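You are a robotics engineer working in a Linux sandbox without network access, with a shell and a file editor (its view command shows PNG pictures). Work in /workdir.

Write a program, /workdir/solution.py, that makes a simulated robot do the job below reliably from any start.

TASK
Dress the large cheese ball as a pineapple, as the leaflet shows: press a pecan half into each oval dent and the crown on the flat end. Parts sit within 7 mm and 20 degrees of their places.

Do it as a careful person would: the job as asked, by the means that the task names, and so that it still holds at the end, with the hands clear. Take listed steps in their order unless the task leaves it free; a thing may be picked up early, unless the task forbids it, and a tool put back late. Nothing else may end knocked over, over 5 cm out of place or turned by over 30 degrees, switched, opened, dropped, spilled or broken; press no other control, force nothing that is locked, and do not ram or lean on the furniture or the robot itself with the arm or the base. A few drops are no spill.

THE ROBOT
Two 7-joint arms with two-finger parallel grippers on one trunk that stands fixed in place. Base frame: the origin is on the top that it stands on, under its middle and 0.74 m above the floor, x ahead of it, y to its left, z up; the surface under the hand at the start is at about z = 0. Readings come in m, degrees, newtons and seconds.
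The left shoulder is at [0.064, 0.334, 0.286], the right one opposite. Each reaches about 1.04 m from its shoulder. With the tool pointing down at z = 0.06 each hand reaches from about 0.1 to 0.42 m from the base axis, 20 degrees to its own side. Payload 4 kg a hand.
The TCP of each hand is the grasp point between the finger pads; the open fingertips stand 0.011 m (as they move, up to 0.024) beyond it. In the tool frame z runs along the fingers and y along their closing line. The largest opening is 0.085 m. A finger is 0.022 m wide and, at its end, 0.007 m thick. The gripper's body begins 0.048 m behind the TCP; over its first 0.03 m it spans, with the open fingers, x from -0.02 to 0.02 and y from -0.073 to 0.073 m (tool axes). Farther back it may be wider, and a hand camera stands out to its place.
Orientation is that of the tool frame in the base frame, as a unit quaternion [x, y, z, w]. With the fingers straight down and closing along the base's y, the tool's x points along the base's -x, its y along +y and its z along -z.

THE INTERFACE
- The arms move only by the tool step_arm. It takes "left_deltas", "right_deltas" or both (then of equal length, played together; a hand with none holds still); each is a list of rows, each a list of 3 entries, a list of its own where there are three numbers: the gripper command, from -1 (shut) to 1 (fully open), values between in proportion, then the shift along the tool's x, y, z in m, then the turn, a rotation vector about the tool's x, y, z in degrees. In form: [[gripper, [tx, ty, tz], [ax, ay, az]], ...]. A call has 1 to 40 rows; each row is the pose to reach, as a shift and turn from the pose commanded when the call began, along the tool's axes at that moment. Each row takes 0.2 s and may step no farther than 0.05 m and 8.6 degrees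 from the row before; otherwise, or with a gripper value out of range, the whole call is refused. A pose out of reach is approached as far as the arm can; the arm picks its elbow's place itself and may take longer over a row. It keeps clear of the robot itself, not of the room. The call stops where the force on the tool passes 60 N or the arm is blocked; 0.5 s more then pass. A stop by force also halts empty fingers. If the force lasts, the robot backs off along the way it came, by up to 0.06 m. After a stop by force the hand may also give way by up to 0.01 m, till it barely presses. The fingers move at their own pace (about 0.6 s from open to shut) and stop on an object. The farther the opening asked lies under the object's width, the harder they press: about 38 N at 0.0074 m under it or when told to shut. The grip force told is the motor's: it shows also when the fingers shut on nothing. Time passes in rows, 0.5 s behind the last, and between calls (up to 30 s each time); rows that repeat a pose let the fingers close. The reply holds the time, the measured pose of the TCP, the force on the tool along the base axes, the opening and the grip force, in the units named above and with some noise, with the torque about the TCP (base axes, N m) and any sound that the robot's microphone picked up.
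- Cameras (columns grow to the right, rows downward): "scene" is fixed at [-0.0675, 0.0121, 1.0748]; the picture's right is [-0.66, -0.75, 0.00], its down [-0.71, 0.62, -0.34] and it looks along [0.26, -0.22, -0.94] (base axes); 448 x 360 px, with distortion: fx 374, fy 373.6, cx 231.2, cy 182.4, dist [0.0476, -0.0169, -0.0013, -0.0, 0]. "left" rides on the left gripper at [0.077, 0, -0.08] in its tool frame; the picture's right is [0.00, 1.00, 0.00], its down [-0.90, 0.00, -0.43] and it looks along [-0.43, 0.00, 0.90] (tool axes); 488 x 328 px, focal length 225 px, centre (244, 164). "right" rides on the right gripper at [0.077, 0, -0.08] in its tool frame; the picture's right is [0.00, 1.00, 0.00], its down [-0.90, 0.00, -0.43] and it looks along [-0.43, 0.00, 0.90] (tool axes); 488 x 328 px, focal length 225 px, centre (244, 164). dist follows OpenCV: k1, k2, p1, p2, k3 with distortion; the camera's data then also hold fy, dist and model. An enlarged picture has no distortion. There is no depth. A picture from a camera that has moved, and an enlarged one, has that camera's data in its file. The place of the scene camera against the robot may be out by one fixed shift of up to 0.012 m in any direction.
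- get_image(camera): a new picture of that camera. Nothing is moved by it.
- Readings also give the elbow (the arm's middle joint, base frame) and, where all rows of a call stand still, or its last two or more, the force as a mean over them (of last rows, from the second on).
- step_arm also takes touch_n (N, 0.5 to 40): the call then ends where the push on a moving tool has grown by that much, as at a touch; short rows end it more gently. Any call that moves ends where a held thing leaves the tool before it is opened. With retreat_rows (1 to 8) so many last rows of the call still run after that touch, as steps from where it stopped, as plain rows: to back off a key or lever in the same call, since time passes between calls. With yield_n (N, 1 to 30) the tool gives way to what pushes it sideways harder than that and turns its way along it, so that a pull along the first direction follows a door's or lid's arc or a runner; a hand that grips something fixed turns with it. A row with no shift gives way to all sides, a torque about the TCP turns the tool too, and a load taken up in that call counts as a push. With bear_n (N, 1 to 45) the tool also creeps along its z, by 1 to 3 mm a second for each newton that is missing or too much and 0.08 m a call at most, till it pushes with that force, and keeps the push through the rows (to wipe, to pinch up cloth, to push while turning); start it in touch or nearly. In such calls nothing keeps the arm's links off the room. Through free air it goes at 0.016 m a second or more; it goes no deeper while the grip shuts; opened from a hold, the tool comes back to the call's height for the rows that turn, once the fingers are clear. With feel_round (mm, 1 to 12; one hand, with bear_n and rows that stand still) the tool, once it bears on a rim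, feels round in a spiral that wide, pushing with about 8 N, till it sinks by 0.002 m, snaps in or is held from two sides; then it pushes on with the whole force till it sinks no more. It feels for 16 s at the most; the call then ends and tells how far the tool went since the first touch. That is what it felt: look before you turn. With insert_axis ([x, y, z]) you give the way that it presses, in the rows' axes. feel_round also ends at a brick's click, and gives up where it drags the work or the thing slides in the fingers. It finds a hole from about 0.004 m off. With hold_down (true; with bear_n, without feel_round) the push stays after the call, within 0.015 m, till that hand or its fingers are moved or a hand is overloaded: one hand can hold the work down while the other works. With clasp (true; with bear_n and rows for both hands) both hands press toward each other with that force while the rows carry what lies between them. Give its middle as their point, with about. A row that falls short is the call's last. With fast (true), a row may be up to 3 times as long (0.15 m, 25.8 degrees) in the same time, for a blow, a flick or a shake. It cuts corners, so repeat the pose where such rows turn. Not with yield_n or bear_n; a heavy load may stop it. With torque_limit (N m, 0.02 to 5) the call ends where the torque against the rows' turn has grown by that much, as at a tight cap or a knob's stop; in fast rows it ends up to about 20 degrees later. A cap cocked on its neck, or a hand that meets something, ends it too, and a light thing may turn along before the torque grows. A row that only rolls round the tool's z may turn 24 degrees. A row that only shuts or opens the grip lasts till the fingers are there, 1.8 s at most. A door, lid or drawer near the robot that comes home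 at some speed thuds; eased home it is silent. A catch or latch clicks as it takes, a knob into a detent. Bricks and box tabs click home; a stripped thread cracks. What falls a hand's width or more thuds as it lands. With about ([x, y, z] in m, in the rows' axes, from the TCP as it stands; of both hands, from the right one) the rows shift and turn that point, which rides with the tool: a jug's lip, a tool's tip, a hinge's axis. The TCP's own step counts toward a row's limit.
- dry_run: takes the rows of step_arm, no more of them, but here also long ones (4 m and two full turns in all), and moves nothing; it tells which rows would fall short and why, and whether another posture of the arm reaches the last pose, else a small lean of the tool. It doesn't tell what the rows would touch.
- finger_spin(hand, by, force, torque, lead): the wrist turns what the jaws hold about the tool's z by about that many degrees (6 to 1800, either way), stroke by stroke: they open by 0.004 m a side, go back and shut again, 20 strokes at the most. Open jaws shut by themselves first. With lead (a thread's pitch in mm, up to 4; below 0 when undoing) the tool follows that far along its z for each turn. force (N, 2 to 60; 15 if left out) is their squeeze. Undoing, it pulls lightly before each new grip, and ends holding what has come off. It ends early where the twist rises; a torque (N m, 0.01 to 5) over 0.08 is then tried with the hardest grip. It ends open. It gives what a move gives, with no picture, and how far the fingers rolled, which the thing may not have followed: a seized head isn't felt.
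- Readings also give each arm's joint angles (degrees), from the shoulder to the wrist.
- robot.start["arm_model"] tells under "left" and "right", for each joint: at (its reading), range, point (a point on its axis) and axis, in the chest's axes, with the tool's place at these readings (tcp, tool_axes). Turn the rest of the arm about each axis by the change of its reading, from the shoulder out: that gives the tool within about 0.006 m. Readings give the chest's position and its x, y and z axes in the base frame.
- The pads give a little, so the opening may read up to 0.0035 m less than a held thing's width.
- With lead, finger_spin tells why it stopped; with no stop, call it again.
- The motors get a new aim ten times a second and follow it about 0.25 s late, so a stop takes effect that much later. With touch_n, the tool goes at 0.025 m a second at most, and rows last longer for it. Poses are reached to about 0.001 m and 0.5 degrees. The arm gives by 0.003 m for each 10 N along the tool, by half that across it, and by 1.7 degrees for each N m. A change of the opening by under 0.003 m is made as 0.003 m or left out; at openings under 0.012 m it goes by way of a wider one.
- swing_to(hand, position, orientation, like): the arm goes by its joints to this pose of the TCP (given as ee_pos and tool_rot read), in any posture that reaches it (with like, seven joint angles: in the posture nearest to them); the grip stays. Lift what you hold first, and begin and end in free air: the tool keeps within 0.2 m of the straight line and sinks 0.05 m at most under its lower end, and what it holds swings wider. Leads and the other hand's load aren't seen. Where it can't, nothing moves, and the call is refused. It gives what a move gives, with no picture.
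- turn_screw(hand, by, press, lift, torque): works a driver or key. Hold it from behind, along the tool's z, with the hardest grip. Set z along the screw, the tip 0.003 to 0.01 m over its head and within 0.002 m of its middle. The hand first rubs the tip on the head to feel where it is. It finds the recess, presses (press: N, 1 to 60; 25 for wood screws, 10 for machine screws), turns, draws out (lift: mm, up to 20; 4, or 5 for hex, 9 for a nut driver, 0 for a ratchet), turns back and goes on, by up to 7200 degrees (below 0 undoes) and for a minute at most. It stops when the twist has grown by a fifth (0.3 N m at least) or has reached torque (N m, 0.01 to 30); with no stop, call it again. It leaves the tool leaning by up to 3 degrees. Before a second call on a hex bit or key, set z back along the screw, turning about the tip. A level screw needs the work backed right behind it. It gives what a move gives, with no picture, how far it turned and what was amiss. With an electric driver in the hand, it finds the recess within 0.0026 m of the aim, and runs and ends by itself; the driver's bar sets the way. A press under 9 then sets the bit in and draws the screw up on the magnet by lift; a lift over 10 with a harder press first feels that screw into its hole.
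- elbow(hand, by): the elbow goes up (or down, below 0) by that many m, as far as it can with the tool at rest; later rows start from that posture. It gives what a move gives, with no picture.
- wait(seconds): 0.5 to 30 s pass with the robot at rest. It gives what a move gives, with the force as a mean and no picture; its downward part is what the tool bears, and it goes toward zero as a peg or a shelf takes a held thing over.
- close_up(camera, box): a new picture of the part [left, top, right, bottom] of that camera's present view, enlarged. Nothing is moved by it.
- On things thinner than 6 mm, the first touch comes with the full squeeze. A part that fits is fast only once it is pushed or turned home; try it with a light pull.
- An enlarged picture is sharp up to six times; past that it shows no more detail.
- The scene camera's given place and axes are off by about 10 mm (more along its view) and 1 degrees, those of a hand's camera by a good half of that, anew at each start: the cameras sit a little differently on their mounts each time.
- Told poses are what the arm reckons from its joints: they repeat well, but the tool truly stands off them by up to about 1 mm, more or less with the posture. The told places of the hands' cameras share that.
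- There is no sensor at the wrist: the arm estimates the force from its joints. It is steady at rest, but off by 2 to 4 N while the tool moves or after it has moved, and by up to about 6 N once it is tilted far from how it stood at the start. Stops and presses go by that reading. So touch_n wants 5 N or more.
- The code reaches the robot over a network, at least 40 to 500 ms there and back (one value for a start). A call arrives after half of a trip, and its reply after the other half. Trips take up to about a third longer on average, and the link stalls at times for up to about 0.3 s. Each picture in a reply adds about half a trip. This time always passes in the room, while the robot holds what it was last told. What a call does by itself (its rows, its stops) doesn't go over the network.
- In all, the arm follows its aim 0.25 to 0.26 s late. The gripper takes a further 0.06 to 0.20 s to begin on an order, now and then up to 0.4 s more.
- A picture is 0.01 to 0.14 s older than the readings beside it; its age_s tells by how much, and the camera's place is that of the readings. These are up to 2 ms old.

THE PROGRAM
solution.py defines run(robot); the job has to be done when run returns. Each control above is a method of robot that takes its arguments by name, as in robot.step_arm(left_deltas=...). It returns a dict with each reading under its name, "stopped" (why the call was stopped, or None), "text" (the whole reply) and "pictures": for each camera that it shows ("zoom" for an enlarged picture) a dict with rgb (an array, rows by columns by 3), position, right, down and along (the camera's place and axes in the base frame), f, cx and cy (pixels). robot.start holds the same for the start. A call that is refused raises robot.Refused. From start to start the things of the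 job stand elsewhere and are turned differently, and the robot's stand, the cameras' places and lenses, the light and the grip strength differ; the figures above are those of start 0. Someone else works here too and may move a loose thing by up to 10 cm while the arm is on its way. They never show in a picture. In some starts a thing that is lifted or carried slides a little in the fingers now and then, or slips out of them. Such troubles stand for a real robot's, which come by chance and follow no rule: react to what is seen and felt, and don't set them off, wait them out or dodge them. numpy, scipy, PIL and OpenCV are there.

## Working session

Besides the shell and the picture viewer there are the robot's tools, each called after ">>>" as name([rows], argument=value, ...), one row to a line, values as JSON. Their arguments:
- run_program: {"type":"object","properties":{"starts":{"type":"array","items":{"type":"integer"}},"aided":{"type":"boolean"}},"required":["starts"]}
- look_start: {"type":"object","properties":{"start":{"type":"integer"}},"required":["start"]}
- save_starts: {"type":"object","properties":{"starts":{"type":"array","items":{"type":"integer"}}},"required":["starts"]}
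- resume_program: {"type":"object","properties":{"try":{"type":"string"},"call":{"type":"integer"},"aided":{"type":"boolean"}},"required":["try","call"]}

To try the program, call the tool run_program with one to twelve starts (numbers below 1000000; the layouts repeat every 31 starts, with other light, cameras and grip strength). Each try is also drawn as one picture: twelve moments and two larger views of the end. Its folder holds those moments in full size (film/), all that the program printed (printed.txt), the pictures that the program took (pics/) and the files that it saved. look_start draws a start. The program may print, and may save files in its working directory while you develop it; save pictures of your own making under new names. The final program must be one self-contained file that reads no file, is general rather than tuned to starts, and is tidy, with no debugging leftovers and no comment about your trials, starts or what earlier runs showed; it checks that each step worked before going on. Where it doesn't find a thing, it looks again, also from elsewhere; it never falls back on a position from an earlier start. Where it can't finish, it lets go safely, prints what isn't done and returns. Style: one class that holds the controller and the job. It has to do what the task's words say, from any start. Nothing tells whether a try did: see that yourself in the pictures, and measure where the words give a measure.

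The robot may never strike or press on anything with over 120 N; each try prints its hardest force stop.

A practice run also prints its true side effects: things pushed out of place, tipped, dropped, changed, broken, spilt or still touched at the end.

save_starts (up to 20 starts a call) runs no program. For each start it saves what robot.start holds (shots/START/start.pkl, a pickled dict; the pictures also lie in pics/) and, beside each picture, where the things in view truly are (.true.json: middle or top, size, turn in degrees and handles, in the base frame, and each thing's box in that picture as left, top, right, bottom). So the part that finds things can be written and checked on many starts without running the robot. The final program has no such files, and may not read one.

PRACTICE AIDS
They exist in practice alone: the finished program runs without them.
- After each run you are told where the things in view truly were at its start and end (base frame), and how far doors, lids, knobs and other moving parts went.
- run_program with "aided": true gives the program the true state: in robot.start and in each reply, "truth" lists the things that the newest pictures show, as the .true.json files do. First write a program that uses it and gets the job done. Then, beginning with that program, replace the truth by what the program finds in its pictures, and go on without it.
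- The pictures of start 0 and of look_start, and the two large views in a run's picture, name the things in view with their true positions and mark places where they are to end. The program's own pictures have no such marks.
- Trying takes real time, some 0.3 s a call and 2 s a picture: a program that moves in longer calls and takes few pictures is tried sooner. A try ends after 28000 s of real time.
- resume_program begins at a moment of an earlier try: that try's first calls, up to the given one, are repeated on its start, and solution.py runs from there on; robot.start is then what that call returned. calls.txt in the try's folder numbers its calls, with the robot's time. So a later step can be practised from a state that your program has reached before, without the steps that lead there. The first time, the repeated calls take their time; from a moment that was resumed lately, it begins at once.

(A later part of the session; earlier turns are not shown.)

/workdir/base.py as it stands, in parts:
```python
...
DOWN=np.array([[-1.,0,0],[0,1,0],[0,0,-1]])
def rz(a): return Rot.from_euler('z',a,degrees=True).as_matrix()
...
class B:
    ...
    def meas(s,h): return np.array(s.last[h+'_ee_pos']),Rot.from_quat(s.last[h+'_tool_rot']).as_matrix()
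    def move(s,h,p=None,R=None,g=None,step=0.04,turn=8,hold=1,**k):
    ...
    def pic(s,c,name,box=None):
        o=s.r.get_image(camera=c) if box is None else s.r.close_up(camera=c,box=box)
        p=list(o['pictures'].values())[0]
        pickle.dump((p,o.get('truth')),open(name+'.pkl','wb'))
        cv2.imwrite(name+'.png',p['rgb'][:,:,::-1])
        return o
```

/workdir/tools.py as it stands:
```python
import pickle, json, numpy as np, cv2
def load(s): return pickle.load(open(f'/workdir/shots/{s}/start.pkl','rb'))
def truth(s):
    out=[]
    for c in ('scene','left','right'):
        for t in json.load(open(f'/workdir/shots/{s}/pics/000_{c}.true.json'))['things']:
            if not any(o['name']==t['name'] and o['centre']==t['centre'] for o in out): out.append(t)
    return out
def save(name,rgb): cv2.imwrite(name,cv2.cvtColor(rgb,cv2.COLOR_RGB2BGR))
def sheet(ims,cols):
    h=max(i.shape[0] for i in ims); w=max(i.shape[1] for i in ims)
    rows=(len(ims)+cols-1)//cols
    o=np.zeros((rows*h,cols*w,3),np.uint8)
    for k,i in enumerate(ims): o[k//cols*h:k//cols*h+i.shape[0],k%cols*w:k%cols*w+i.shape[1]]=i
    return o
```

>>> run_program(starts=[0], aided=true)

```text
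start 0: the program ran to its end; ended at 18 s after 18 calls; force stops 0; side effects: none; picture: runs/004_start0/film.png
truly, at the start (base frame, m): large cheese ball middle [0.361, -0.223, 0.029], turned -92.0 degrees; pecan half middle [0.399, -0.002, 0.005], turned -148.0 degrees; pecan half middle [0.337, -0.458, 0.013], turned 23.0 degrees; pecan half middle [0.371, 0.065, 0.009], turned -85.0 degrees; pecan half middle [0.166, -0.213, 0.005], turned -157.0 degrees; pecan half middle [0.448, 0.013, 0.005], turned 107.0 degrees; pecan half middle [0.503, -0.594, 0.005], turned -155.0 degrees; pecan half middle [0.415, 0.065, 0.005], turned 32.0 degrees; pecan half middle [0.504, -0.276, 0.005], turned -28.0 degrees; pecan half middle [0.359, 0.248, 0.005], turned 56.0 degrees; pecan half middle [0.5, -0.023, 0.005], turned 40.0 degrees; pecan half middle [0.188, -0.01, 0.005], turned 31.0 degrees; pecan half middle [0.37, -0.524, 0.013], turned -26.0 degrees; pineapple crown middle [0.498, -0.497, 0.05], turned 180.0 degrees; pecan board middle [0.344, -0.548, 0.004], turned -99.0 degrees; leaflet middle [0.636, -0.21, 0.133], turned -90.0 degrees
truly, at the end (base frame, m): large cheese ball middle [0.361, -0.223, 0.029], turned -92.0 degrees; pecan half middle [0.399, -0.002, 0.005], turned -148.0 degrees; pecan half middle [0.337, -0.458, 0.013], turned 23.0 degrees; pecan half middle [0.371, 0.065, 0.009], turned -85.0 degrees; pecan half middle [0.166, -0.213, 0.005], turned -157.0 degrees; pecan half middle [0.448, 0.013, 0.005], turned 107.0 degrees; pecan half middle [0.503, -0.594, 0.005], turned -155.0 degrees; pecan half middle [0.415, 0.065, 0.005], turned 32.0 degrees; pecan half middle [0.504, -0.276, 0.005], turned -28.0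 degrees; pecan half middle [0.359, 0.248, 0.005], turned 56.0 degrees; pecan half middle [0.5, -0.023, 0.005], turned 40.0 degrees; pecan half middle [0.188, -0.536, 0.005], turned -35.0 degrees; pecan half middle [0.188, -0.01, 0.005], turned 31.0 degrees; pecan half middle [0.37, -0.524, 0.013], turned -26.0 degrees; pineapple crown middle [0.498, -0.497, 0.05], turned 180.0 degrees; pecan board middle [0.344, -0.548, 0.004], turned -99.0 degrees
, -2.5e-03]), 'down': array([0.5647, 0.002 , 0.8253]), 'along': array([ 0.8253, -0.0016, -0.5647]), 'f': 567.6, 'cx': 430.7, 'cy': 413.8, 'age_s': 0.117} (328, 488, 3)
t: 10.0
left_ee_pos: [0.3501, 0.1497, 0.3493]
left_tool_rot: [0.0, 1.0, 0.0, 0.001]
left_contact_force: [0.4, 2.5, 0.3]
left_torque: [-0.32, -0.16, -0.04]
left_grip_width: 0.0853
left_grip_force: 0.0
left_joint angles: [38.7, 3.9, 7.6, 94.6, -0.5, 81.4, 149.0]
left_elbow: [0.0868, 0.316, 0.7059]
right_ee_pos: [0.3597, -0.2104, 0.2001]
right_tool_rot: [0.0, 0.976, 0.001, -0.217]
right_contact_force: [-0.5, -0.8, 0.6]
right_torque: [0.17, 0.15, -0.06]
right_grip_width: 0.0853
right_grip_force: 0.1
right_joint angles: [-126.7, -43.2, -111.1, 96.9, -32.0, 93.5, -155.8]
right_elbow: [0.223, -0.087, 0.5891]
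right joints allow a turn about the tool's z of: [40.0, -360.0]
chest position: [0.0001, 0.0001, 0.2857]
chest axes: [[1.0, 0.0, 0.0], [0.0, 1.0, 0.0], [0.0, 0.0, 1.0]]
t: 13.9
left_ee_pos: [0.3499, 0.1493, 0.3494]
left_tool_rot: [0.0, 1.0, 0.0, 0.0]
left_contact_force: [0.3, 2.4, 0.3]
left_torque: [-0.31, -0.17, -0.05]
left_grip_width: 0.0853
left_grip_force: 0.0
left_joint angles: [38.7, 4.0, 7.6, 94.6, -0.5, 81.4, 149.0]
left_elbow: [0.0868, 0.316, 0.7059]
right_ee_pos: [0.38, -0.3807, 0.1598]
right_tool_rot: [0.697, -0.695, -0.122, -0.124]
right_contact_force: [-0.4, 2.1, 1.4]
right_torque: [-0.07, -0.03, -0.09]
right_grip_width: 0.0853
right_grip_force: 0.2
right_joint angles: [-175.5, -25.5, -134.1, 116.5, -37.1, 65.1, -27.2]
right_elbow: [0.2441, -0.299, 0.6631]
right joints allow a turn about the tool's z of: [180.0, -200.0]
chest position: [0.0001, 0.0001, 0.2857]
chest axes: [[1.0, 0.0, 0.0], [0.0, 1.0, 0.0], [0.0, 0.0, 1.0]]
t: 17.6
left_ee_pos: [0.3499, 0.1494, 0.3493]
left_tool_rot: [0.0, 1.0, 0.0, 0.0]
left_contact_force: [0.4, 2.5, 0.3]
left_torque: [-0.32, -0.16, -0.05]
left_grip_width: 0.0853
left_grip_force: 0.1
left_joint angles: [38.6, 4.0, 7.6, 94.6, -0.5, 81.4, 149.0]
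left_elbow: [0.0868, 0.316, 0.7059]
right_ee_pos: [0.3799, -0.4905, 0.16]
right_tool_rot: [0.001, 0.985, 0.001, 0.174]
right_contact_force: [-0.8, 0.4, -1.6]
right_torque: [0.01, -0.07, 0.2]
right_grip_width: 0.0853
right_grip_force: 0.0
right_joint angles: [-159.4, -33.8, -93.5, 130.4, -65.8, 59.0, -74.8]
right_elbow: [0.28, -0.2339, 0.632]
right joints allow a turn about the tool's z of: [110.0, -260.0]
chest position: [0.0001, 0.0001, 0.2857]
chest axes: [[1.0, 0.0, 0.0], [0.0, 1.0, 0.0], [0.0, 0.0, 1.0]]
```

```bash
cd /workdir/runs/004_start0; ls . pics film; cat calls.txt; head -c 5000 printed.txt; cd /workdir; python3 -c "
from tools import *
import glob
d='runs/004_start0/'
def f(n): return cv2.imread(glob.glob(d+'**/'+n+'.png',recursive=True)[0])[:,:,::-1]
save('v/a.png',sheet([cv2.resize(f(n),None,fx=1.7,fy=1.7,interpolation=cv2.INTER_CUBIC) for n in ['leaf1','leaf2','leaf3','leaf4']],2))
save('v/b.png',sheet([f(n) for n in ['leaf','ball','ball1','ballend','ballend1','crown','crown1','sc','sc1']],3))
"
```

```text
.:
ball.pkl
ball.png
ball1.pkl
ball1.png
ballend.pkl
ballend.png
ballend1.pkl
ballend1.png
calls.txt
crown.pkl
crown.png
crown1.pkl
crown1.png
film
film.png
leaf.pkl
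leaf.png
leaf1.pkl
leaf1.png
leaf2.pkl
leaf2.png
leaf3.pkl
leaf3.png
leaf4.pkl
leaf4.png
pics
printed.txt
sc.pkl
sc.png
sc1.pkl
sc1.png
solution.py

film:
00_0s.png
01_0s.png
02_7s.png
03_7s.png
04_7s.png
05_14s.png
06_14s.png
07_18s.png
08_18s.png
09_18s.png
10_18s.png
11_18s.png

pics:
000_left.json
000_left.png
000_right.json
000_right.png
000_scene.json
000_scene.png
004_right.json
004_right.png
005_zoom.json
005_zoom.png
006_zoom.json
006_zoom.png
007_zoom.json
007_zoom.png
008_zoom.json
008_zoom.png
010_right.json
010_right.png
011_zoom.json
011_zoom.png
014_right.json
014_right.png
015_zoom.json
015_zoom.png
017_right.json
017_right.png
018_zoom.json
018_zoom.png
019_scene.json
019_scene.png
020_zoom.json
020_zoom.png
1 2.2 s step_arm
2 6.7 s step_arm
3 6.8 s get_image
4 7.0 s close_up
5 7.2 s close_up
6 7.4 s close_up
7 7.6 s close_up
8 10.0 s step_arm
9 10.1 s get_image
10 10.3 s close_up
11 13.9 s step_arm
12 14.1 s get_image
13 14.2 s close_up
14 17.6 s step_arm
15 17.7 s get_image
16 17.9 s close_up
17 18.1 s get_image
18 18.4 s close_up
t: 2.2
left_ee_pos: [0.3498, 0.1501, 0.3493]
left_tool_rot: [-0.001, 1.0, -0.001, 0.001]
left_contact_force: [0.8, 2.1, 0.6]
left_torque: [-0.23, -0.11, -0.05]
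left_grip_width: 0.0853
left_grip_force: 0.0
left_joint angles: [38.6, 3.9, 7.6, 94.7, -0.6, 81.4, 149.0]
left_elbow: [0.086, 0.316, 0.7061]
right_ee_pos: [0.4129, -0.4564, 0.2992]
right_tool_rot: [0.001, 1.0, 0.0, 0.001]
right_contact_force: [-0.9, -0.5, 0.4]
right_torque: [0.02, -0.11, -0.01]
right_grip_width: 0.0853
right_grip_force: 0.0
right_joint angles: [15.9, 11.6, 43.9, 98.0, -8.4, 73.8, -150.3]
right_elbow: [0.147, -0.3131, 0.6969]
left joints allow a turn about the tool's z of: [20.0, -320.0]
chest position: [0.0001, 0.0001, 0.2857]
chest axes: [[1.0, 0.0001, 0.0], [-0.0001, 1.0, 0.0], [0.0, 0.0, 1.0]]
dict_keys(['stopped', 'text', 't', 'left_ee_pos', 'left_tool_rot', 'left_contact_force', 'left_torque', 'left_grip_width', 'left_grip_force', 'left_joint angles', 'left_elbow', 'right_ee_pos', 'right_tool_rot', 'right_contact_force', 'right_torque', 'right_grip_width', 'right_grip_force', 'right_joint angles', 'right_elbow', "left joints allow a turn about the tool's z of", 'chest position', 'chest axes', 'truth', 'pictures']) dict_keys([])
t: 6.7
left_ee_pos: [0.35, 0.1497, 0.3492]
left_tool_rot: [0.0, 1.0, 0.0, 0.0]
left_contact_force: [0.8, 2.1, 0.5]
left_torque: [-0.23, -0.11, -0.05]
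left_grip_width: 0.0853
left_grip_force: 0.1
left_joint angles: [38.6, 4.0, 7.6, 94.6, -0.5, 81.4, 149.0]
left_elbow: [0.0868, 0.316, 0.7059]
right_ee_pos: [0.4, -0.2099, 0.2996]
right_tool_rot: [0.0, 0.966, -0.001, 0.26]
right_contact_force: [-1.6, 1.4, -0.8]
right_torque: [-0.02, -0.21, 0.06]
right_grip_width: 0.0853
right_grip_force: 0.2
right_joint angles: [-52.1, -23.4, -58.2, 122.6, -23.0, 41.4, -175.7]
right_elbow: [-0.052, -0.2, 0.6701]
right joints allow a turn about the tool's z of: [60.0, -360.0]
chest position: [0.0001, 0.0001, 0.2857]
chest axes: [[1.0, 0.0, 0.0], [0.0, 1.0, 0.0], [0.0, 0.0, 1.0]]
taken
[{'name': 'large cheese ball', 'centre': [0.361, -0.223, 0.029], 'size': [0.36, 0.2, 0.057], 'yaw': -92.0, 'tilt': 0, 'foot_top_z': [0.0, 0.057]}, {'name': 'pecan half', 'centre': [0.399, -0.002, 0.005], 'size': [0.03, 0.018, 0.009], 'yaw': -148.0, 'tilt': 0, 'foot_top_z': [0.0, 0.009]}, {'name': 'pecan half', 'centre': [0.337, -0.458, 0.013], 'size': [0.03, 0.018, 0.009], 'yaw': 23.0, 'tilt': 0, 'foot_top_z': [0.008, 0.017]}, {'name': 'pecan half', 'centre': [0.371, 0.065, 0.009], 'size': [0.03, 0.018, 0.009], 'yaw': -85.0, 'tilt': 40, 'foot_top_z': [-0.001, 0.02]}, {'name': 'pecan half', 'centre': [0.166, -0.213, 0.005], 'size': [0.03, 0.018, 0.009], 'yaw': -157.0, 'tilt': 0, 'foot_top_z': [0.0, 0.009]}, {'name': 'pecan half', 'centre': [0.448, 0.013, 0.005], 'size': [0.03, 0.018, 0.009], 'yaw': 107.0, 'tilt': 0, 'foot_top_z': [0.0, 0.009]}, {'name': 'pecan half', 'centre': [0.503, -0.594, 0.005], 'size': [0.03, 0.018, 0.009], 'yaw': -155.0, 'tilt': 0, 'foot_top_z': [0.0, 0.009]}, {'name': 'pecan half', 'centre': [0.415, 0.065, 0.005], 'size': [0.03, 0.018, 0.009], 'yaw': 32.0, 'tilt': 0, 'foot_top_z': [0.0, 0.009]}, {'name': 'pecan half', 'centre': [0.504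, -0.276, 0.005], 'size': [0.03, 0.018, 0.009], 'yaw': -28.0, 'tilt': 0, 'foot_top_z': [0.0, 0.009]}, {'name': 'pecan half', 'centre': [0.359, 0.248, 0.005], 'size': [0.03, 0.018, 0.009], 'yaw': 56.0, 'tilt': 0, 'foot_top_z': [0.0, 0.009]}, {'name': 'pecan half', 'centre': [0.5, -0.023, 0.005], 'size': [0.03, 0.018, 0.009], 'yaw': 40.0, 'tilt': 0, 'foot_top_z': [0.0, 0.009]}, {'name': 'pecan half', 'centre': [0.188, -0.01, 0.005], 'size': [0.03, 0.018, 0.009], 'yaw': 31.0, 'tilt': 0, 'foot_top_z': [0.0, 0.009]}, {'name': 'pecan half', 'centre': [0.37, -0.524, 0.013], 'size': [0.03, 0.018, 0.009], 'yaw': -26.0, 'tilt': 0, 'foot_top_z': [0.008, 0.017]}, {'name': 'pineapple crown', 'centre': [0.498, -0.497, 0.05], 'size': [0.054, 0.054, 0.1], 'yaw': 180.0, 'tilt': 0, 'foot_top_z': [0.0, 0.1]}, {'name': 'leaflet', 'centre': [0.636, -0.21, 0.133], 'size': [0.42, 0.193, 0.265], 'yaw': -90.0, 'tilt': 0, 'foot_top_z': [0.0, 0.265]}, {'name': 'pecan board', 'centre': [0.287, 0.124, 0.004], 'size': [0.19, 0.16, 0.008], 'yaw': -92.0, 'tilt': 0, 'foot_top_z': [0.0, 0.008]}]
2.52 times; it has an f, cx and cy of its own
{'position': array([ 0.2934, -0.2097,  0.33  ]), 'right': array([ 2.0e-04,  1.0e+00, -2.5e-03]), 'down': array([0.5647, 0.002 , 0.8253]), 'along': array([ 0.8253, -0.0016, -0.5647]), 'f': 567.6, 'cx': 430.7, 'cy': 413.8, 'age_s': 0.117} (328, 488, 3)
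t: 10.0
left_ee_pos: [0.3501, 0.1497, 0.3493]
left_tool_rot: [0.0, 1.0, 0.0, 0.001]
left_contact_force: [0.4, 2.5, 0.3]
left_torque: [-0.32, -0.16, -0.04]
left_grip_width: 0.0853
left_grip_force: 0.0
left_joint angles: [38.7, 3.9, 7.6, 94.6, -0.5, 81.4, 149.0]
left_elbow: [0.0868, 0.316, 0.7059]
right_ee_pos: [0.3597, -0.2104, 0.2001]
right_tool_rot: [0.0, 0.976, 0.001, -0.217]
right_contact_force: [-0.5, -0.8, 0.6]
right_torque: [0.17, 0.15, -
```

View /workdir/v/a.png

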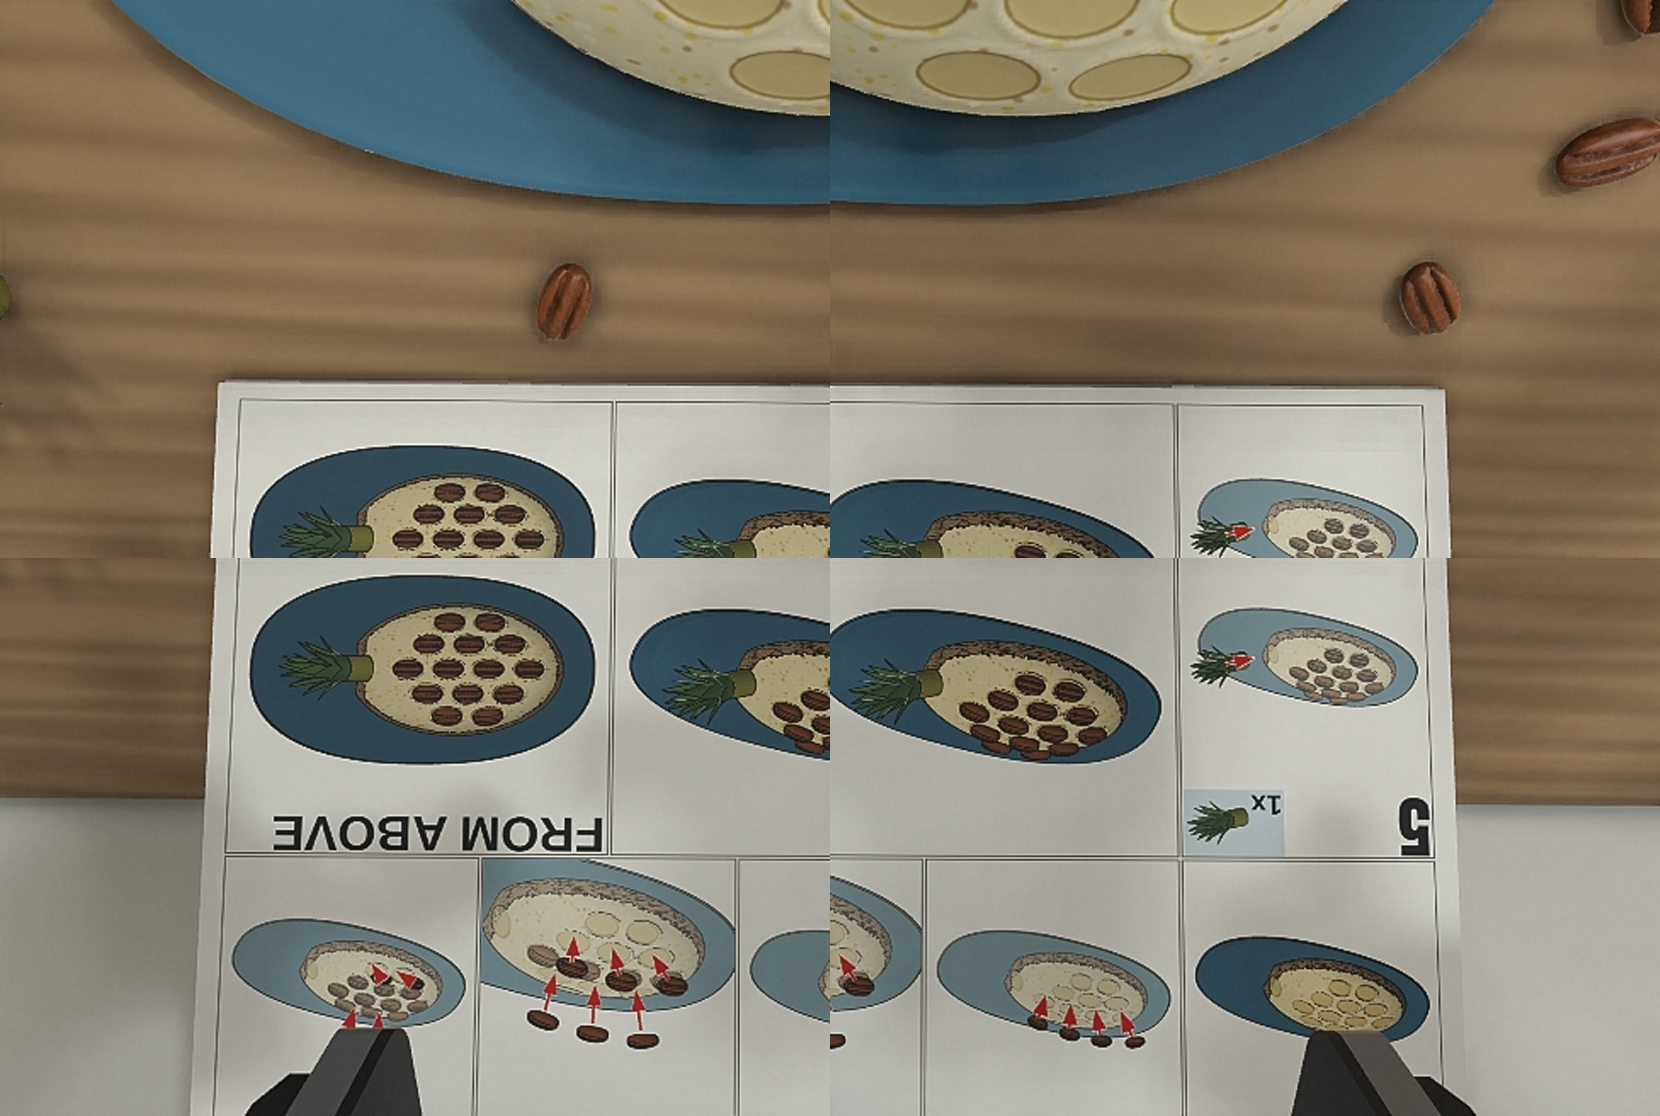

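View /workdir/v/b.png

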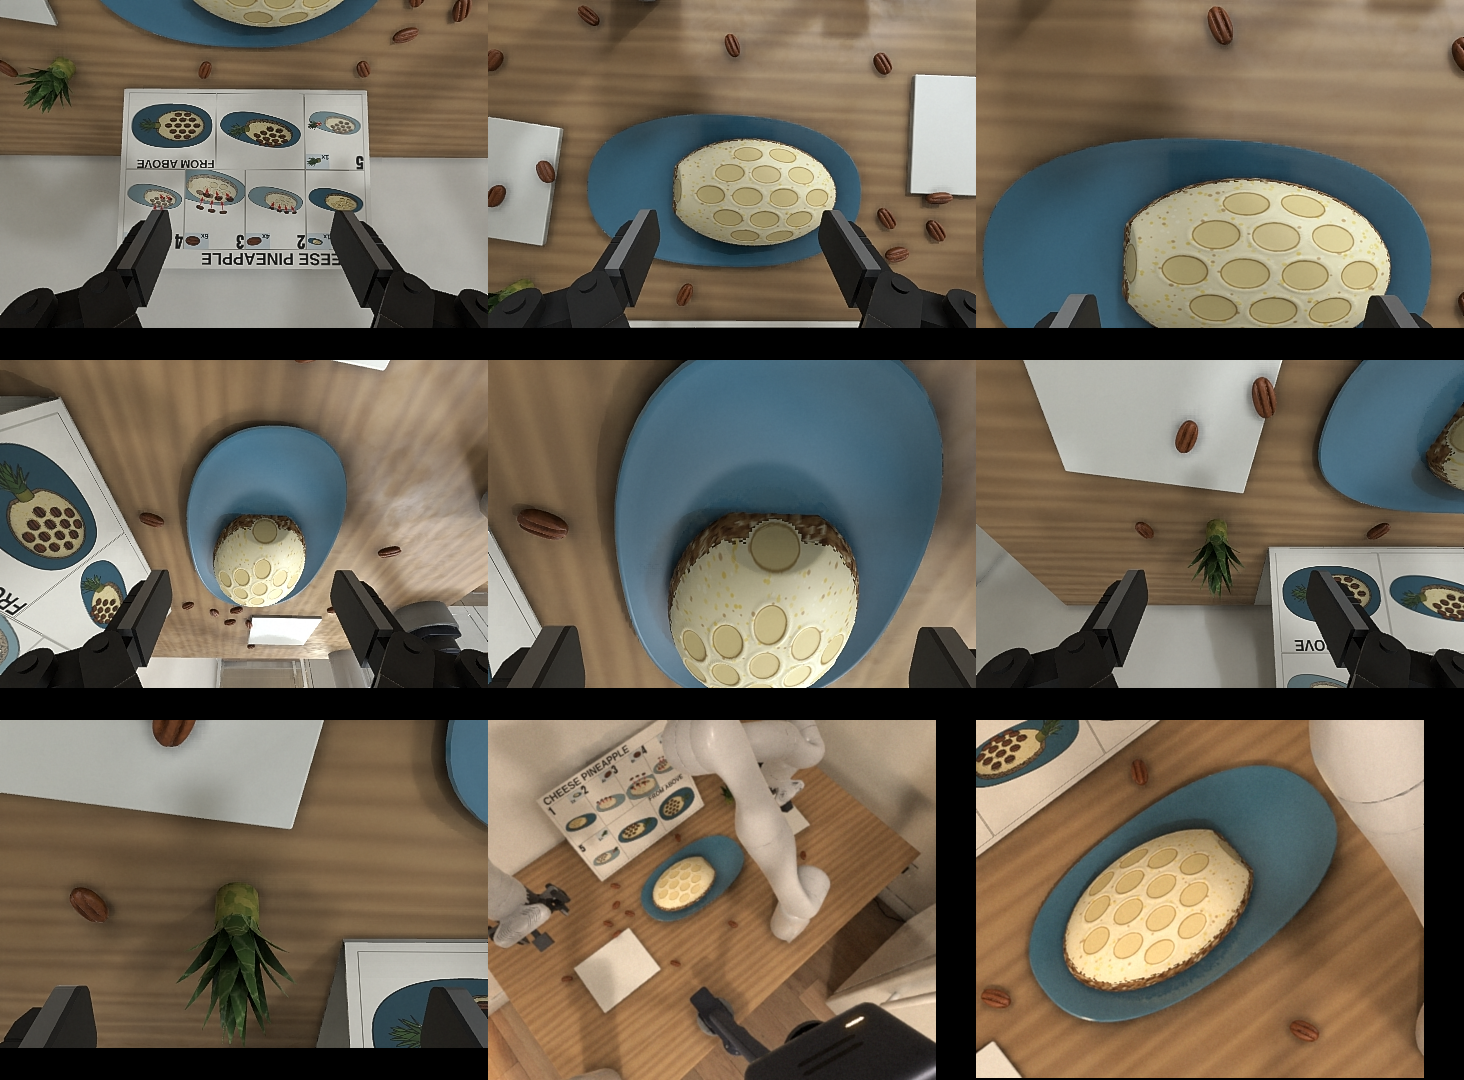

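View /workdir/runs/004_start0/film.png

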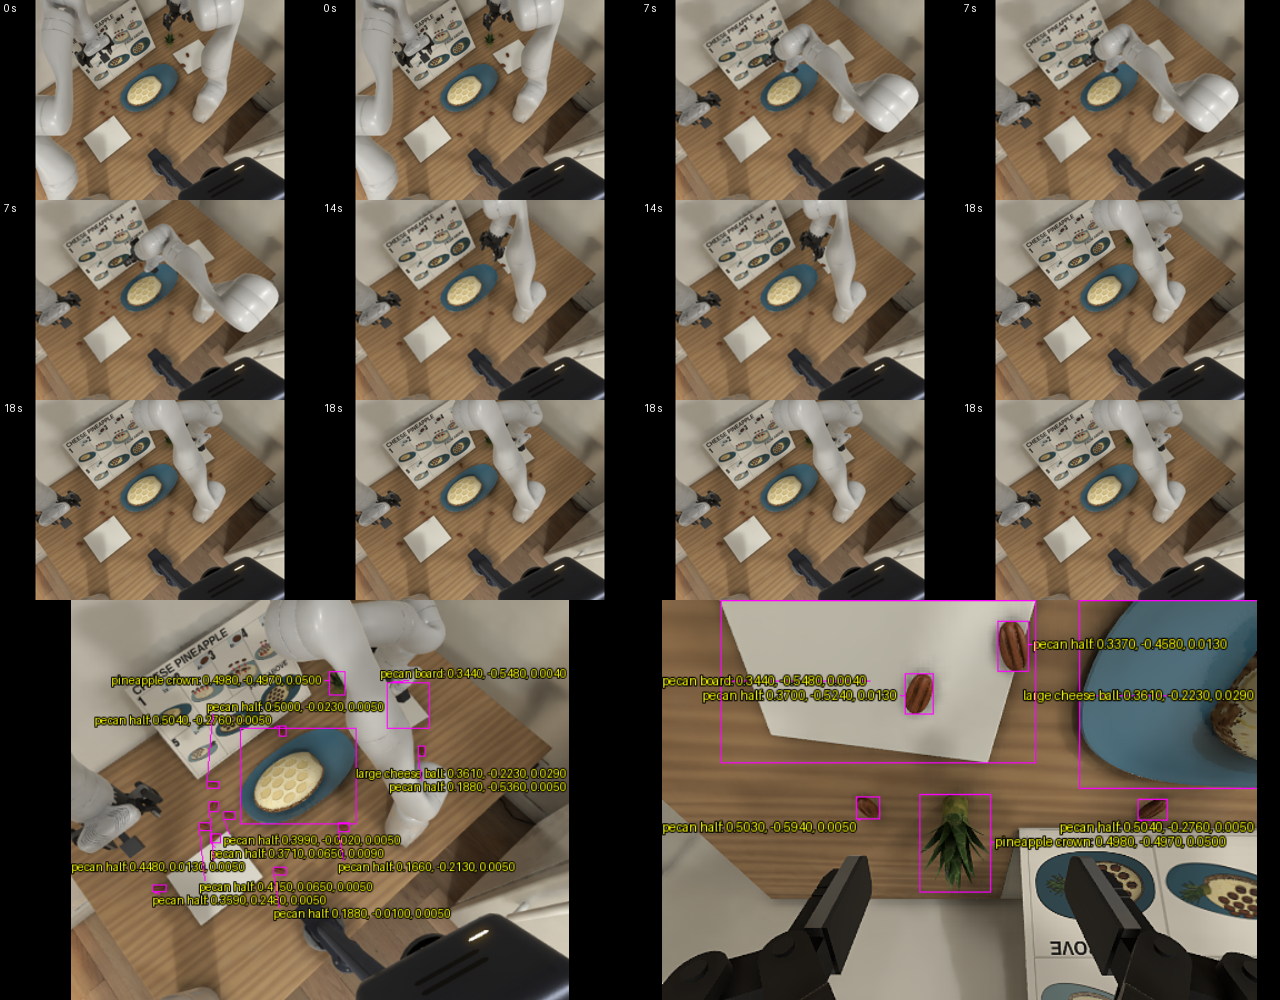

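```bash
cd /workdir; cat > plot_layouts.py <<'EOF'
from tools import *
ims=[]
S=300
def P(x,y): return (int((0.6-y)*S),int((0.95-x)*S))
allp=[]
for s in range(31):
    im=np.full((int(1.05*S),int(1.45*S),3),255,np.uint8)
    for t in truth(s):
        c=t['centre'];a=np.radians(t['yaw']);L,W=t['size'][:2]
        u=np.array([np.cos(a),np.sin(a)]);v=np.array([-u[1],u[0]])
        pts=np.array([P(*(c[:2]+i*u*L/2+j*v*W/2)) for i,j in((1,1),(1,-1),(-1,-1),(-1,1))])
        col={'large cheese ball':(0,0,255),'pecan half':(150,60,0),'pineapple crown':(0,160,0),'leaflet':(0,0,0),'pecan board':(150,150,150)}[t['name']]
        if t['name']=='pecan half':
            allp.append(c[:2])
            if t['tilt']>100: col=(255,0,255)
            elif t['tilt']: col=(255,0,0)
        cv2.polylines(im,[pts],True,col,2)
        if 'ball' in t['name']: cv2.line(im,P(*c[:2]),P(*(c[:2]+u*.18)),col,1)
    for y in(.33,-.33,0): cv2.circle(im,P(.06 if y else 0,y),int(.047*S),(0,0,0),-1)
    cv2.putText(im,str(s),(5,25),0,0.8,(255,0,0),2); cv2.rectangle(im,(0,0),im.shape[1::-1],(0,0,0),1)
    ims.append(im)
im=np.full_like(ims[0],255)
for c in allp: cv2.circle(im,P(*c),2,(150,60,0),-1)
for y in(.33,-.33,0): cv2.circle(im,P(.06 if y else 0,y),int(.047*S),(0,0,0),-1)
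ims.append(im)
save('v/a.png',cv2.resize(sheet(ims,6),None,fx=.7,fy=.7,interpolation=cv2.INTER_AREA))
allp=np.array(allp); print(allp.min(0),allp.max(0))
for s in range(31):
    st=load(s); print(s,st['left_ee_pos'],st['right_ee_pos'],np.round(st['left_tool_rot'],2),np.round(st['right_tool_rot'],2),st['pictures']['left']['f'],st['pictures']['left']['rgb'].shape,st['chest position'])
EOF
python3 plot_layouts.py
```

```text
[-0.098 -0.706] [0.731 0.48 ]
0 [0.4537, -0.0755, 0.359] [0.4129, -0.4565, 0.2993] [0. 1. 0. 0.] [0. 1. 0. 0.] 225.0 (328, 488, 3) [0.0001, 0.0001, 0.2857]
1 [0.5375, -0.0796, 0.3253] [0.3897, -0.4911, 0.3126] [0. 1. 0. 0.] [0. 1. 0. 0.] 225.0 (328, 488, 3) [0.0001, 0.0, 0.2856]
2 [0.3755, -0.0218, 0.2554] [0.4693, -0.4678, 0.2513] [0. 1. 0. 0.] [0. 1. 0. 0.] 225.0 (328, 488, 3) [-0.0002, -0.0002, 0.2857]
3 [0.459, -0.0331, 0.3599] [0.4221, -0.4635, 0.3056] [ 0.  1. -0.  0.] [0. 1. 0. 0.] 225.0 (328, 488, 3) [-0.0, -0.0001, 0.2859]
4 [0.4582, 0.04, 0.3591] [0.4602, -0.4255, 0.3509] [ 0.  1.  0. -0.] [0. 1. 0. 0.] 225.0 (328, 488, 3) [0.0, 0.0001, 0.286]
5 [0.4309, 0.1606, 0.355] [0.413, -0.2018, 0.3387] [0. 1. 0. 0.] [0. 1. 0. 0.] 225.0 (328, 488, 3) [0.0002, 0.0001, 0.286]
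6 [0.3721, -0.0558, 0.2784] [0.4909, -0.6009, 0.2668] [ 0.  1. -0.  0.] [0. 1. 0. 0.] 225.0 (328, 488, 3) [0.0, -0.0, 0.2858]
7 [0.4528, -0.0795, 0.2895] [0.4444, -0.5078, 0.2603] [ 0.  1. -0.  0.] [0. 1. 0. 0.] 225.0 (328, 488, 3) [0.0, 0.0, 0.2859]
8 [0.3762, -0.0003, 0.2653] [0.3911, -0.4903, 0.3472] [0. 1. 0. 0.] [0. 1. 0. 0.] 225.0 (328, 488, 3) [0.0, 0.0002, 0.286]
9 [0.5363, -0.0873, 0.2636] [0.2106, -0.7812, 0.2514] [0. 1. 0. 0.] [0. 1. 0. 0.] 225.0 (328, 488, 3) [0.0001, 0.0001, 0.2857]
10 [0.5413, -0.0446, 0.2857] [0.365, -0.5236, 0.3459] [0. 1. 0. 0.] [0. 1. 0. 0.] 225.0 (328, 488, 3) [-0.0, 0.0001, 0.2858]
11 [0.5381, -0.0767, 0.2846] [0.4655, -0.5543, 0.3309] [0. 1. 0. 0.] [0. 1. 0. 0.] 225.0 (328, 488, 3) [0.0, -0.0001, 0.2859]
12 [0.5434, -0.0087, 0.3362] [0.3885, -0.49, 0.3586] [0. 1. 0. 0.] [-0.  1.  0.  0.] 225.0 (328, 488, 3) [0.0002, -0.0001, 0.2858]
13 [0.5431, -0.0303, 0.2835] [0.4817, -0.5078, 0.3341] [0. 1. 0. 0.] [ 0.  1. -0.  0.] 225.0 (328, 488, 3) [0.0, -0.0, 0.2859]
14 [0.5397, -0.0627, 0.3023] [0.4765, -0.6216, 0.2721] [0. 1. 0. 0.] [0. 1. 0. 0.] 225.0 (328, 488, 3) [0.0, 0.0, 0.2858]
15 [0.4592, -0.0019, 0.3597] [0.4181, -0.4601, 0.2714] [0. 1. 0. 0.] [0. 1. 0. 0.] 225.0 (328, 488, 3) [0.0, 0.0, 0.2857]
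16 [0.3737, -0.0447, 0.3513] [0.4132, -0.5764, 0.3163] [0. 1. 0. 0.] [0. 1. 0. 0.] 225.0 (328, 488, 3) [0.0, 0.0, 0.2858]
17 [0.5397, -0.065, 0.3233] [0.3978, -0.5619, 0.3319] [0. 1. 0. 0.] [0. 1. 0. 0.] 225.0 (328, 488, 3) [-0.0, 0.0002, 0.2858]
18 [0.5423, -0.0376, 0.2987] [0.4173, -0.6298, 0.2688] [0. 1. 0. 0.] [0. 1. 0. 0.] 225.0 (328, 488, 3) [-0.0001, -0.0, 0.2859]
19 [0.5424, 0.0392, 0.2829] [0.4488, -0.5151, 0.2799] [0. 1. 0. 0.] [0. 1. 0. 0.] 225.0 (328, 488, 3) [0.0, -0.0, 0.2858]
20 [0.4522, -0.0827, 0.3414] [0.3813, -0.494, 0.3376] [0. 1. 0. 0.] [ 0.  1.  0. -0.] 225.0 (328, 488, 3) [0.0, 0.0, 0.2858]
21 [0.3767, -0.0201, 0.2496] [0.4425, -0.6088, 0.2609] [-0.  1.  0.  0.] [0. 1. 0. 0.] 225.0 (328, 488, 3) [0.0, -0.0001, 0.2857]
22 [0.4601, -0.0039, 0.3595] [0.4298, -0.6185, 0.263] [0. 1. 0. 0.] [ 0.  1. -0.  0.] 225.0 (328, 488, 3) [0.0001, 0.0, 0.2859]
23 [0.4588, 0.0257, 0.3593] [0.4278, -0.4329, 0.3151] [ 0.  1. -0.  0.] [-0.  1.  0. -0.] 225.0 (328, 488, 3) [0.0, 0.0001, 0.2856]
24 [0.5406, -0.0583, 0.2921] [0.3885, -0.4923, 0.3248] [0. 1. 0. 0.] [0. 1. 0. 0.] 225.0 (328, 488, 3) [0.0, -0.0, 0.2857]
25 [0.4593, -0.0107, 0.3605] [0.387, -0.381, 0.3464] [0. 1. 0. 0.] [-0.  1.  0.  0.] 225.0 (328, 488, 3) [-0.0, 0.0, 0.2857]
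26 [0.5434, 0.0054, 0.2884] [0.4705, -0.4249, 0.2812] [ 0.  1. -0.  0.] [0. 1. 0. 0.] 225.0 (328, 488, 3) [-0.0001, -0.0001, 0.2859]
27 [0.3715, -0.0586, 0.2641] [0.4303, -0.5205, 0.3393] [0. 1. 0. 0.] [0. 1. 0. 0.] 225.0 (328, 488, 3) [-0.0, 0.0001, 0.2857]
28 [0.4595, 0.01, 0.3602] [0.4433, -0.3922, 0.2914] [0. 1. 0. 0.] [0. 1. 0. 0.] 225.0 (328, 488, 3) [0.0, -0.0001, 0.286]
29 [0.543, -0.0081, 0.3447] [0.3983, -0.4836, 0.3333] [0. 1. 0. 0.] [-0.  1.  0.  0.] 225.0 (328, 488, 3) [0.0001, 0.0001, 0.2859]
30 [0.372, -0.0569, 0.3315] [0.4017, -0.4813, 0.3592] [0. 1. 0. 0.] [0. 1. 0. 0.] 225.0 (328, 488, 3) [0.0, -0.0, 0.2859]
```

View /workdir/v/a.png

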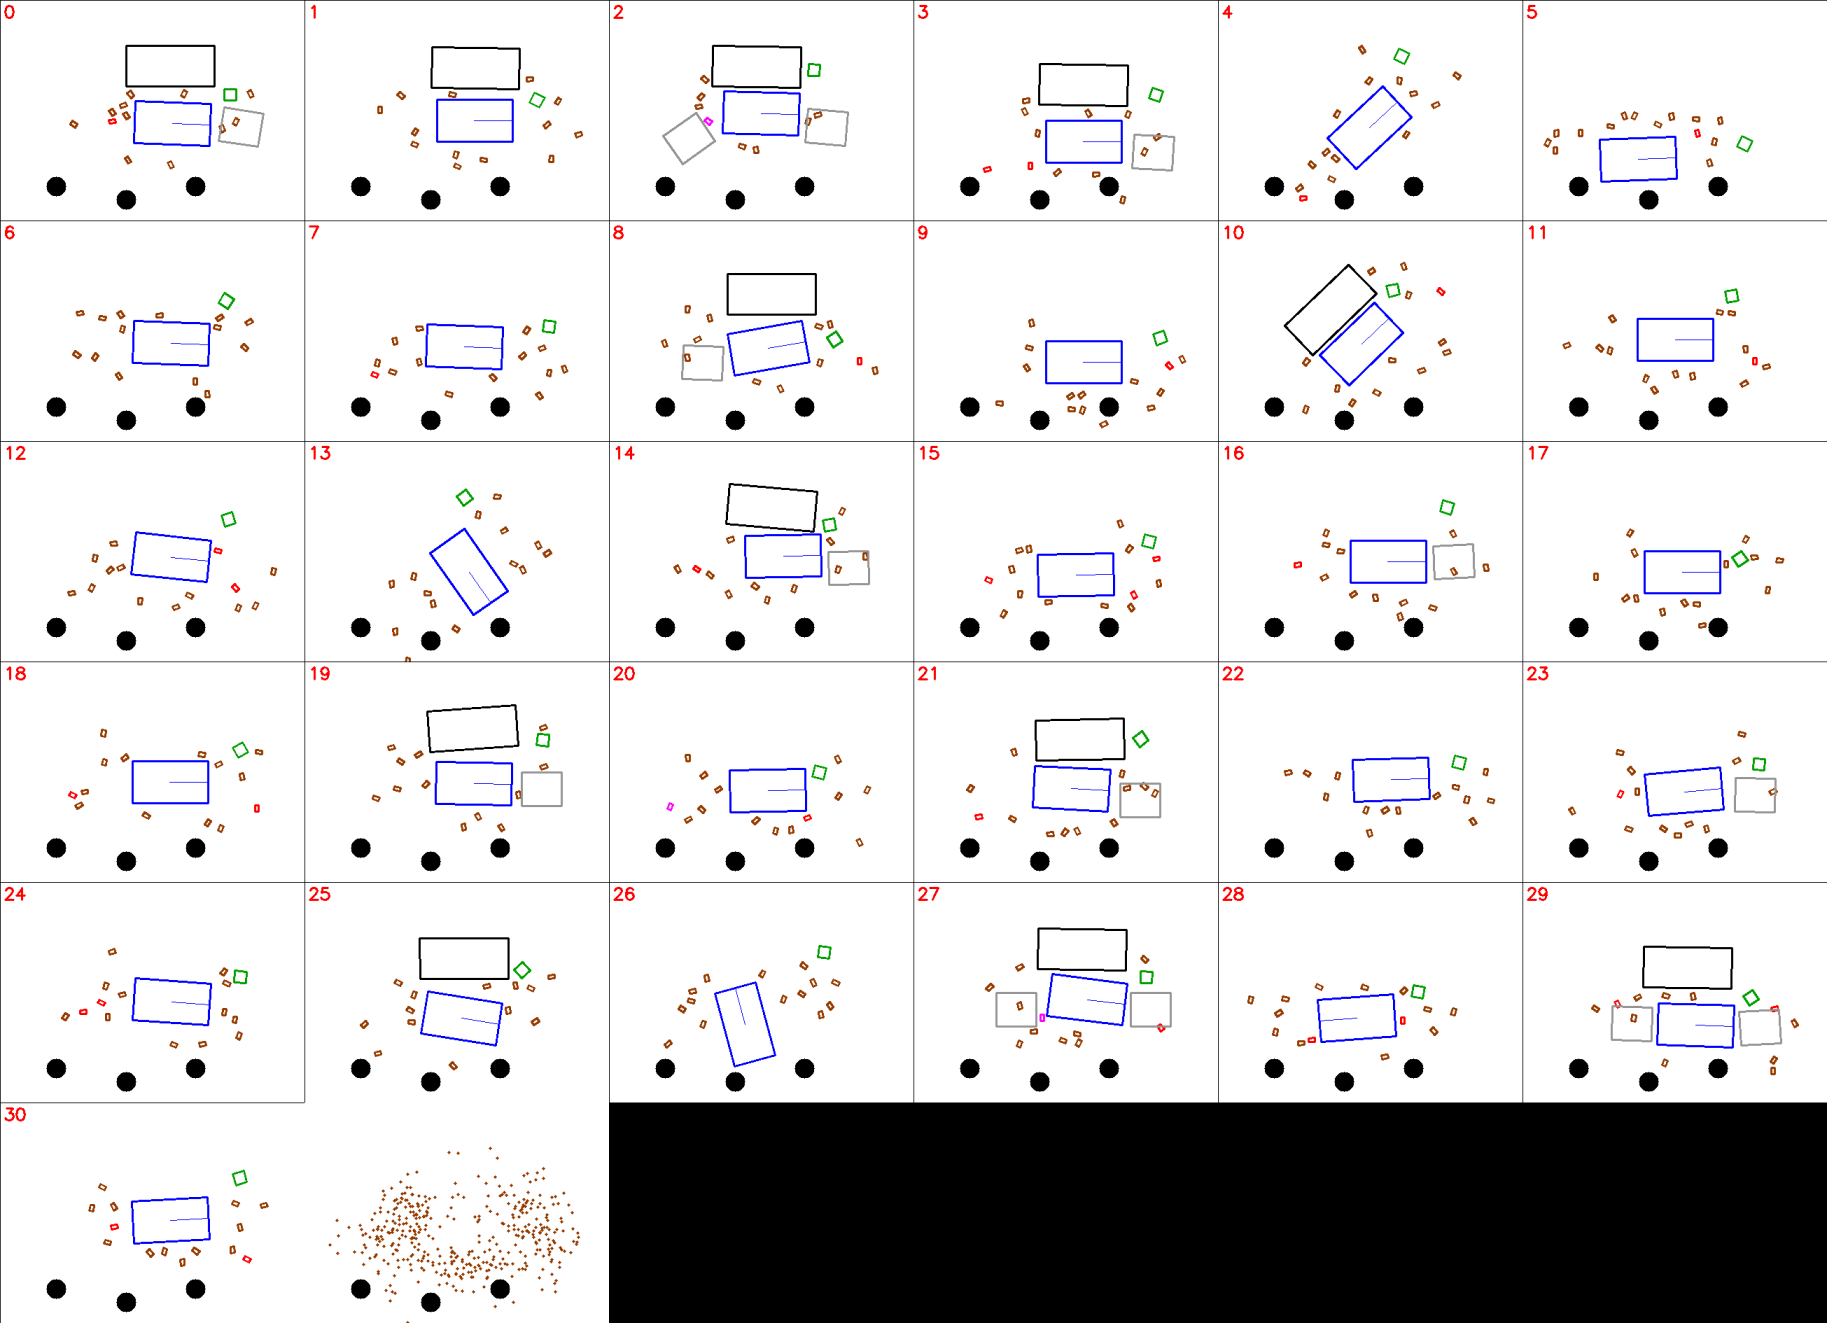

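```bash
cd /workdir; cat >> base.py <<'EOF'
class K:
    def __init__(s,start,h):
        m=start['arm_model'][h]; c=np.array(start['chest position'])
        s.at=np.radians(m['at']); s.lim=np.radians(m['range']); s.pt=np.array(m['point'])+c
        s.ax=np.array(m['axis']); s.ax/=np.linalg.norm(s.ax,axis=1)[:,None]
        s.p0=np.array(m['tcp'])+c; s.R0=Rot.from_matrix(np.array(m['tool_axes']).T).as_matrix()
    def fk(s,q):
        q=np.atleast_2d(q); n=len(q)
        R=np.tile(np.eye(3),(n,1,1)); t=np.zeros((n,3)); P=np.zeros((n,7,3)); A=np.zeros((n,7,3))
        for i in range(7):
            P[:,i]=R@s.pt[i]+t; A[:,i]=R@s.ax[i]
            R=R@Rot.from_rotvec(np.outer(q[:,i]-s.at[i],s.ax[i])).as_matrix()
            t=P[:,i]-R@s.pt[i]
        return R@s.p0+t,R@s.R0,P,A
    def ik(s,p,R,q,it=60):
        q=np.atleast_2d(q).copy()
        for _ in range(it):
            pp,RR,P,A=s.fk(q)
            e=np.c_[p-pp,.3*Rot.from_matrix(R@RR.transpose(0,2,1)).as_rotvec()]
            J=np.concatenate([np.cross(A,pp[:,None]-P),.3*A],2).transpose(0,2,1)
            dq=(J.transpose(0,2,1)@np.linalg.solve(J@J.transpose(0,2,1)+1e-4*np.eye(6),e[...,None]))[...,0]
            dq*=np.minimum(1,.3/np.maximum(1e-9,abs(dq).max(1)))[:,None]
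            q=np.clip(q+dq,s.lim[:,0]+.1,s.lim[:,1]-.1)
        return q,np.linalg.norm(e,axis=1)
CAMR=np.array([[0,1,0],[-.9,0,-.43],[-.43,0,.9]]).T; CAMR=Rot.from_matrix(CAMR).as_matrix(); CAMP=np.array([.077,0,-.08])
def look(eye,tgt,dn):
    a=np.array(tgt,float)-eye; a/=np.linalg.norm(a); r=np.cross(dn,a); r/=np.linalg.norm(r); d=np.cross(a,r)
    R=np.c_[r,d,a]@CAMR.T
    return np.array(eye)-R@CAMP,R
def swing(b,h,p,R):
    k=K(b.r.start,h); q0=np.radians(b.last[h+'_joint angles'])
    rng=np.random.default_rng(0)
    seeds=np.r_[[q0],q0+rng.normal(0,.6,(30,7)),rng.uniform(k.lim[:,0],k.lim[:,1],(40,7))]
    q,e=k.ik(p,R,seeds)
    P=k.fk(q)[2]
    c=np.linalg.norm(q-q0,axis=1)+1e3*(e>1e-3)-6*P[:,3,2]+3*(q[:,1]<0)
    q=q[c.argmin()]
    try:
        t=b.last['t']
        b.last=b.r.swing_to(hand=h,position=list(p),orientation=list(Rot.from_matrix(R).as_quat()),like=list(np.degrees(q)))
        print('swing',np.degrees(q).round(0),b.last[h+'_joint angles'],'dt',round(b.last['t']-t,1),'err',(b.meas(h)[0]-p).round(4),b.last['stopped'])
        b.cmd[h]=(np.array(p),R); return True
    except b.r.Refused as ex:
        print('refused',ex,e[c.argmin()]); return False
EOF
cat base.py > solution.py; cat >> solution.py <<'EOF'
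def box(b,h,pt,rad):
    p,R=b.cmd[h]; c=(R@CAMR).T@(np.array(pt)-p-R@CAMP); u=244+225*c[0]/c[2]; v=164+225*c[1]/c[2]; r=225*rad/c[2]
    return [float(max(0,u-r*1.488)),float(max(0,v-r)),float(min(488,u+r*1.488)),float(min(328,v+r))]
def run(robot):
    b=B(robot)
    o=b.move('left',[0.33,0.22,0.30])
    C=np.array([.362,-.19,.045])
    for i,(eye,dn) in enumerate([([.362,-.19,.30],[1,0,0]),([.24,-.19,.26],[1,0,0]),([.36,-.32,.26],[1,0,0]),([.36,-.07,.27],[1,0,0]),([.36,-.34,.24],[0,1,0]),([.36,-.19,.30],[0,1,0]),([.45,-.19,.30],[0,1,0]),([.43,-.25,.30],[-.5,1,0])]):
        if swing(b,'right',*look(np.array(eye),C,dn)):
            b.pic('right',f'b{i}',box(b,'right',C,.075))
    E=np.array([.358,-.28,.03])
    for i,(eye,dn) in enumerate([([.36,-.42,.22],[0,1,0]),([.36,-.47,.12],[0,1,1]),([.16,-.26,.16],[1,0,0])]):
        if swing(b,'right',*look(np.array(eye),E,dn)):
            b.pic('right',f'e{i}',box(b,'right',E,.05))
    swing(b,'right',np.array([.36,-.3,.3]),DOWN)
    Cr=np.array([.498,-.497,.05])
    if swing(b,'right',*look(np.array([.27,-.55,.12]),Cr,[0,0,1])): b.pic('right','cr0',box(b,'right',Cr,.06))
    swing(b,'right',np.array([.36,-.3,.3]),DOWN)
    L=np.array([.33,.22,.38])
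    if swing(b,'right',*look(np.array([.33,-.2,.38]),L,[0,0,1])): b.pic('right','g0',box(b,'right',L,.14))
    b.move('left',None,rz(-90)@DOWN)
    b.pic('right','g1',box(b,'right',L,.14))
    b.move('left',g=-0.5,hold=4); print(b.last['left_grip_width'])
    b.pic('right','g2',box(b,'right',[.33,.22,.31],.04))
    b.move('left',None,DOWN)
    b.pic('right','g3',box(b,'right',[.33,.22,.31],.04))
    b.pic('left','f0')
    swing(b,'right',np.array([.36,-.4,.3]),DOWN)
    M=np.array([0,0,.1])
    if swing(b,'left',*look(np.array([.4,0,.25]),M,[0,0,1])): b.pic('left','m0')
    if swing(b,'left',*look(np.array([.25,.3,.25]),M,[0,0,1])): b.pic('left','m1')
    b.pic('scene','sc')
EOF
```

```text
(no output)
```

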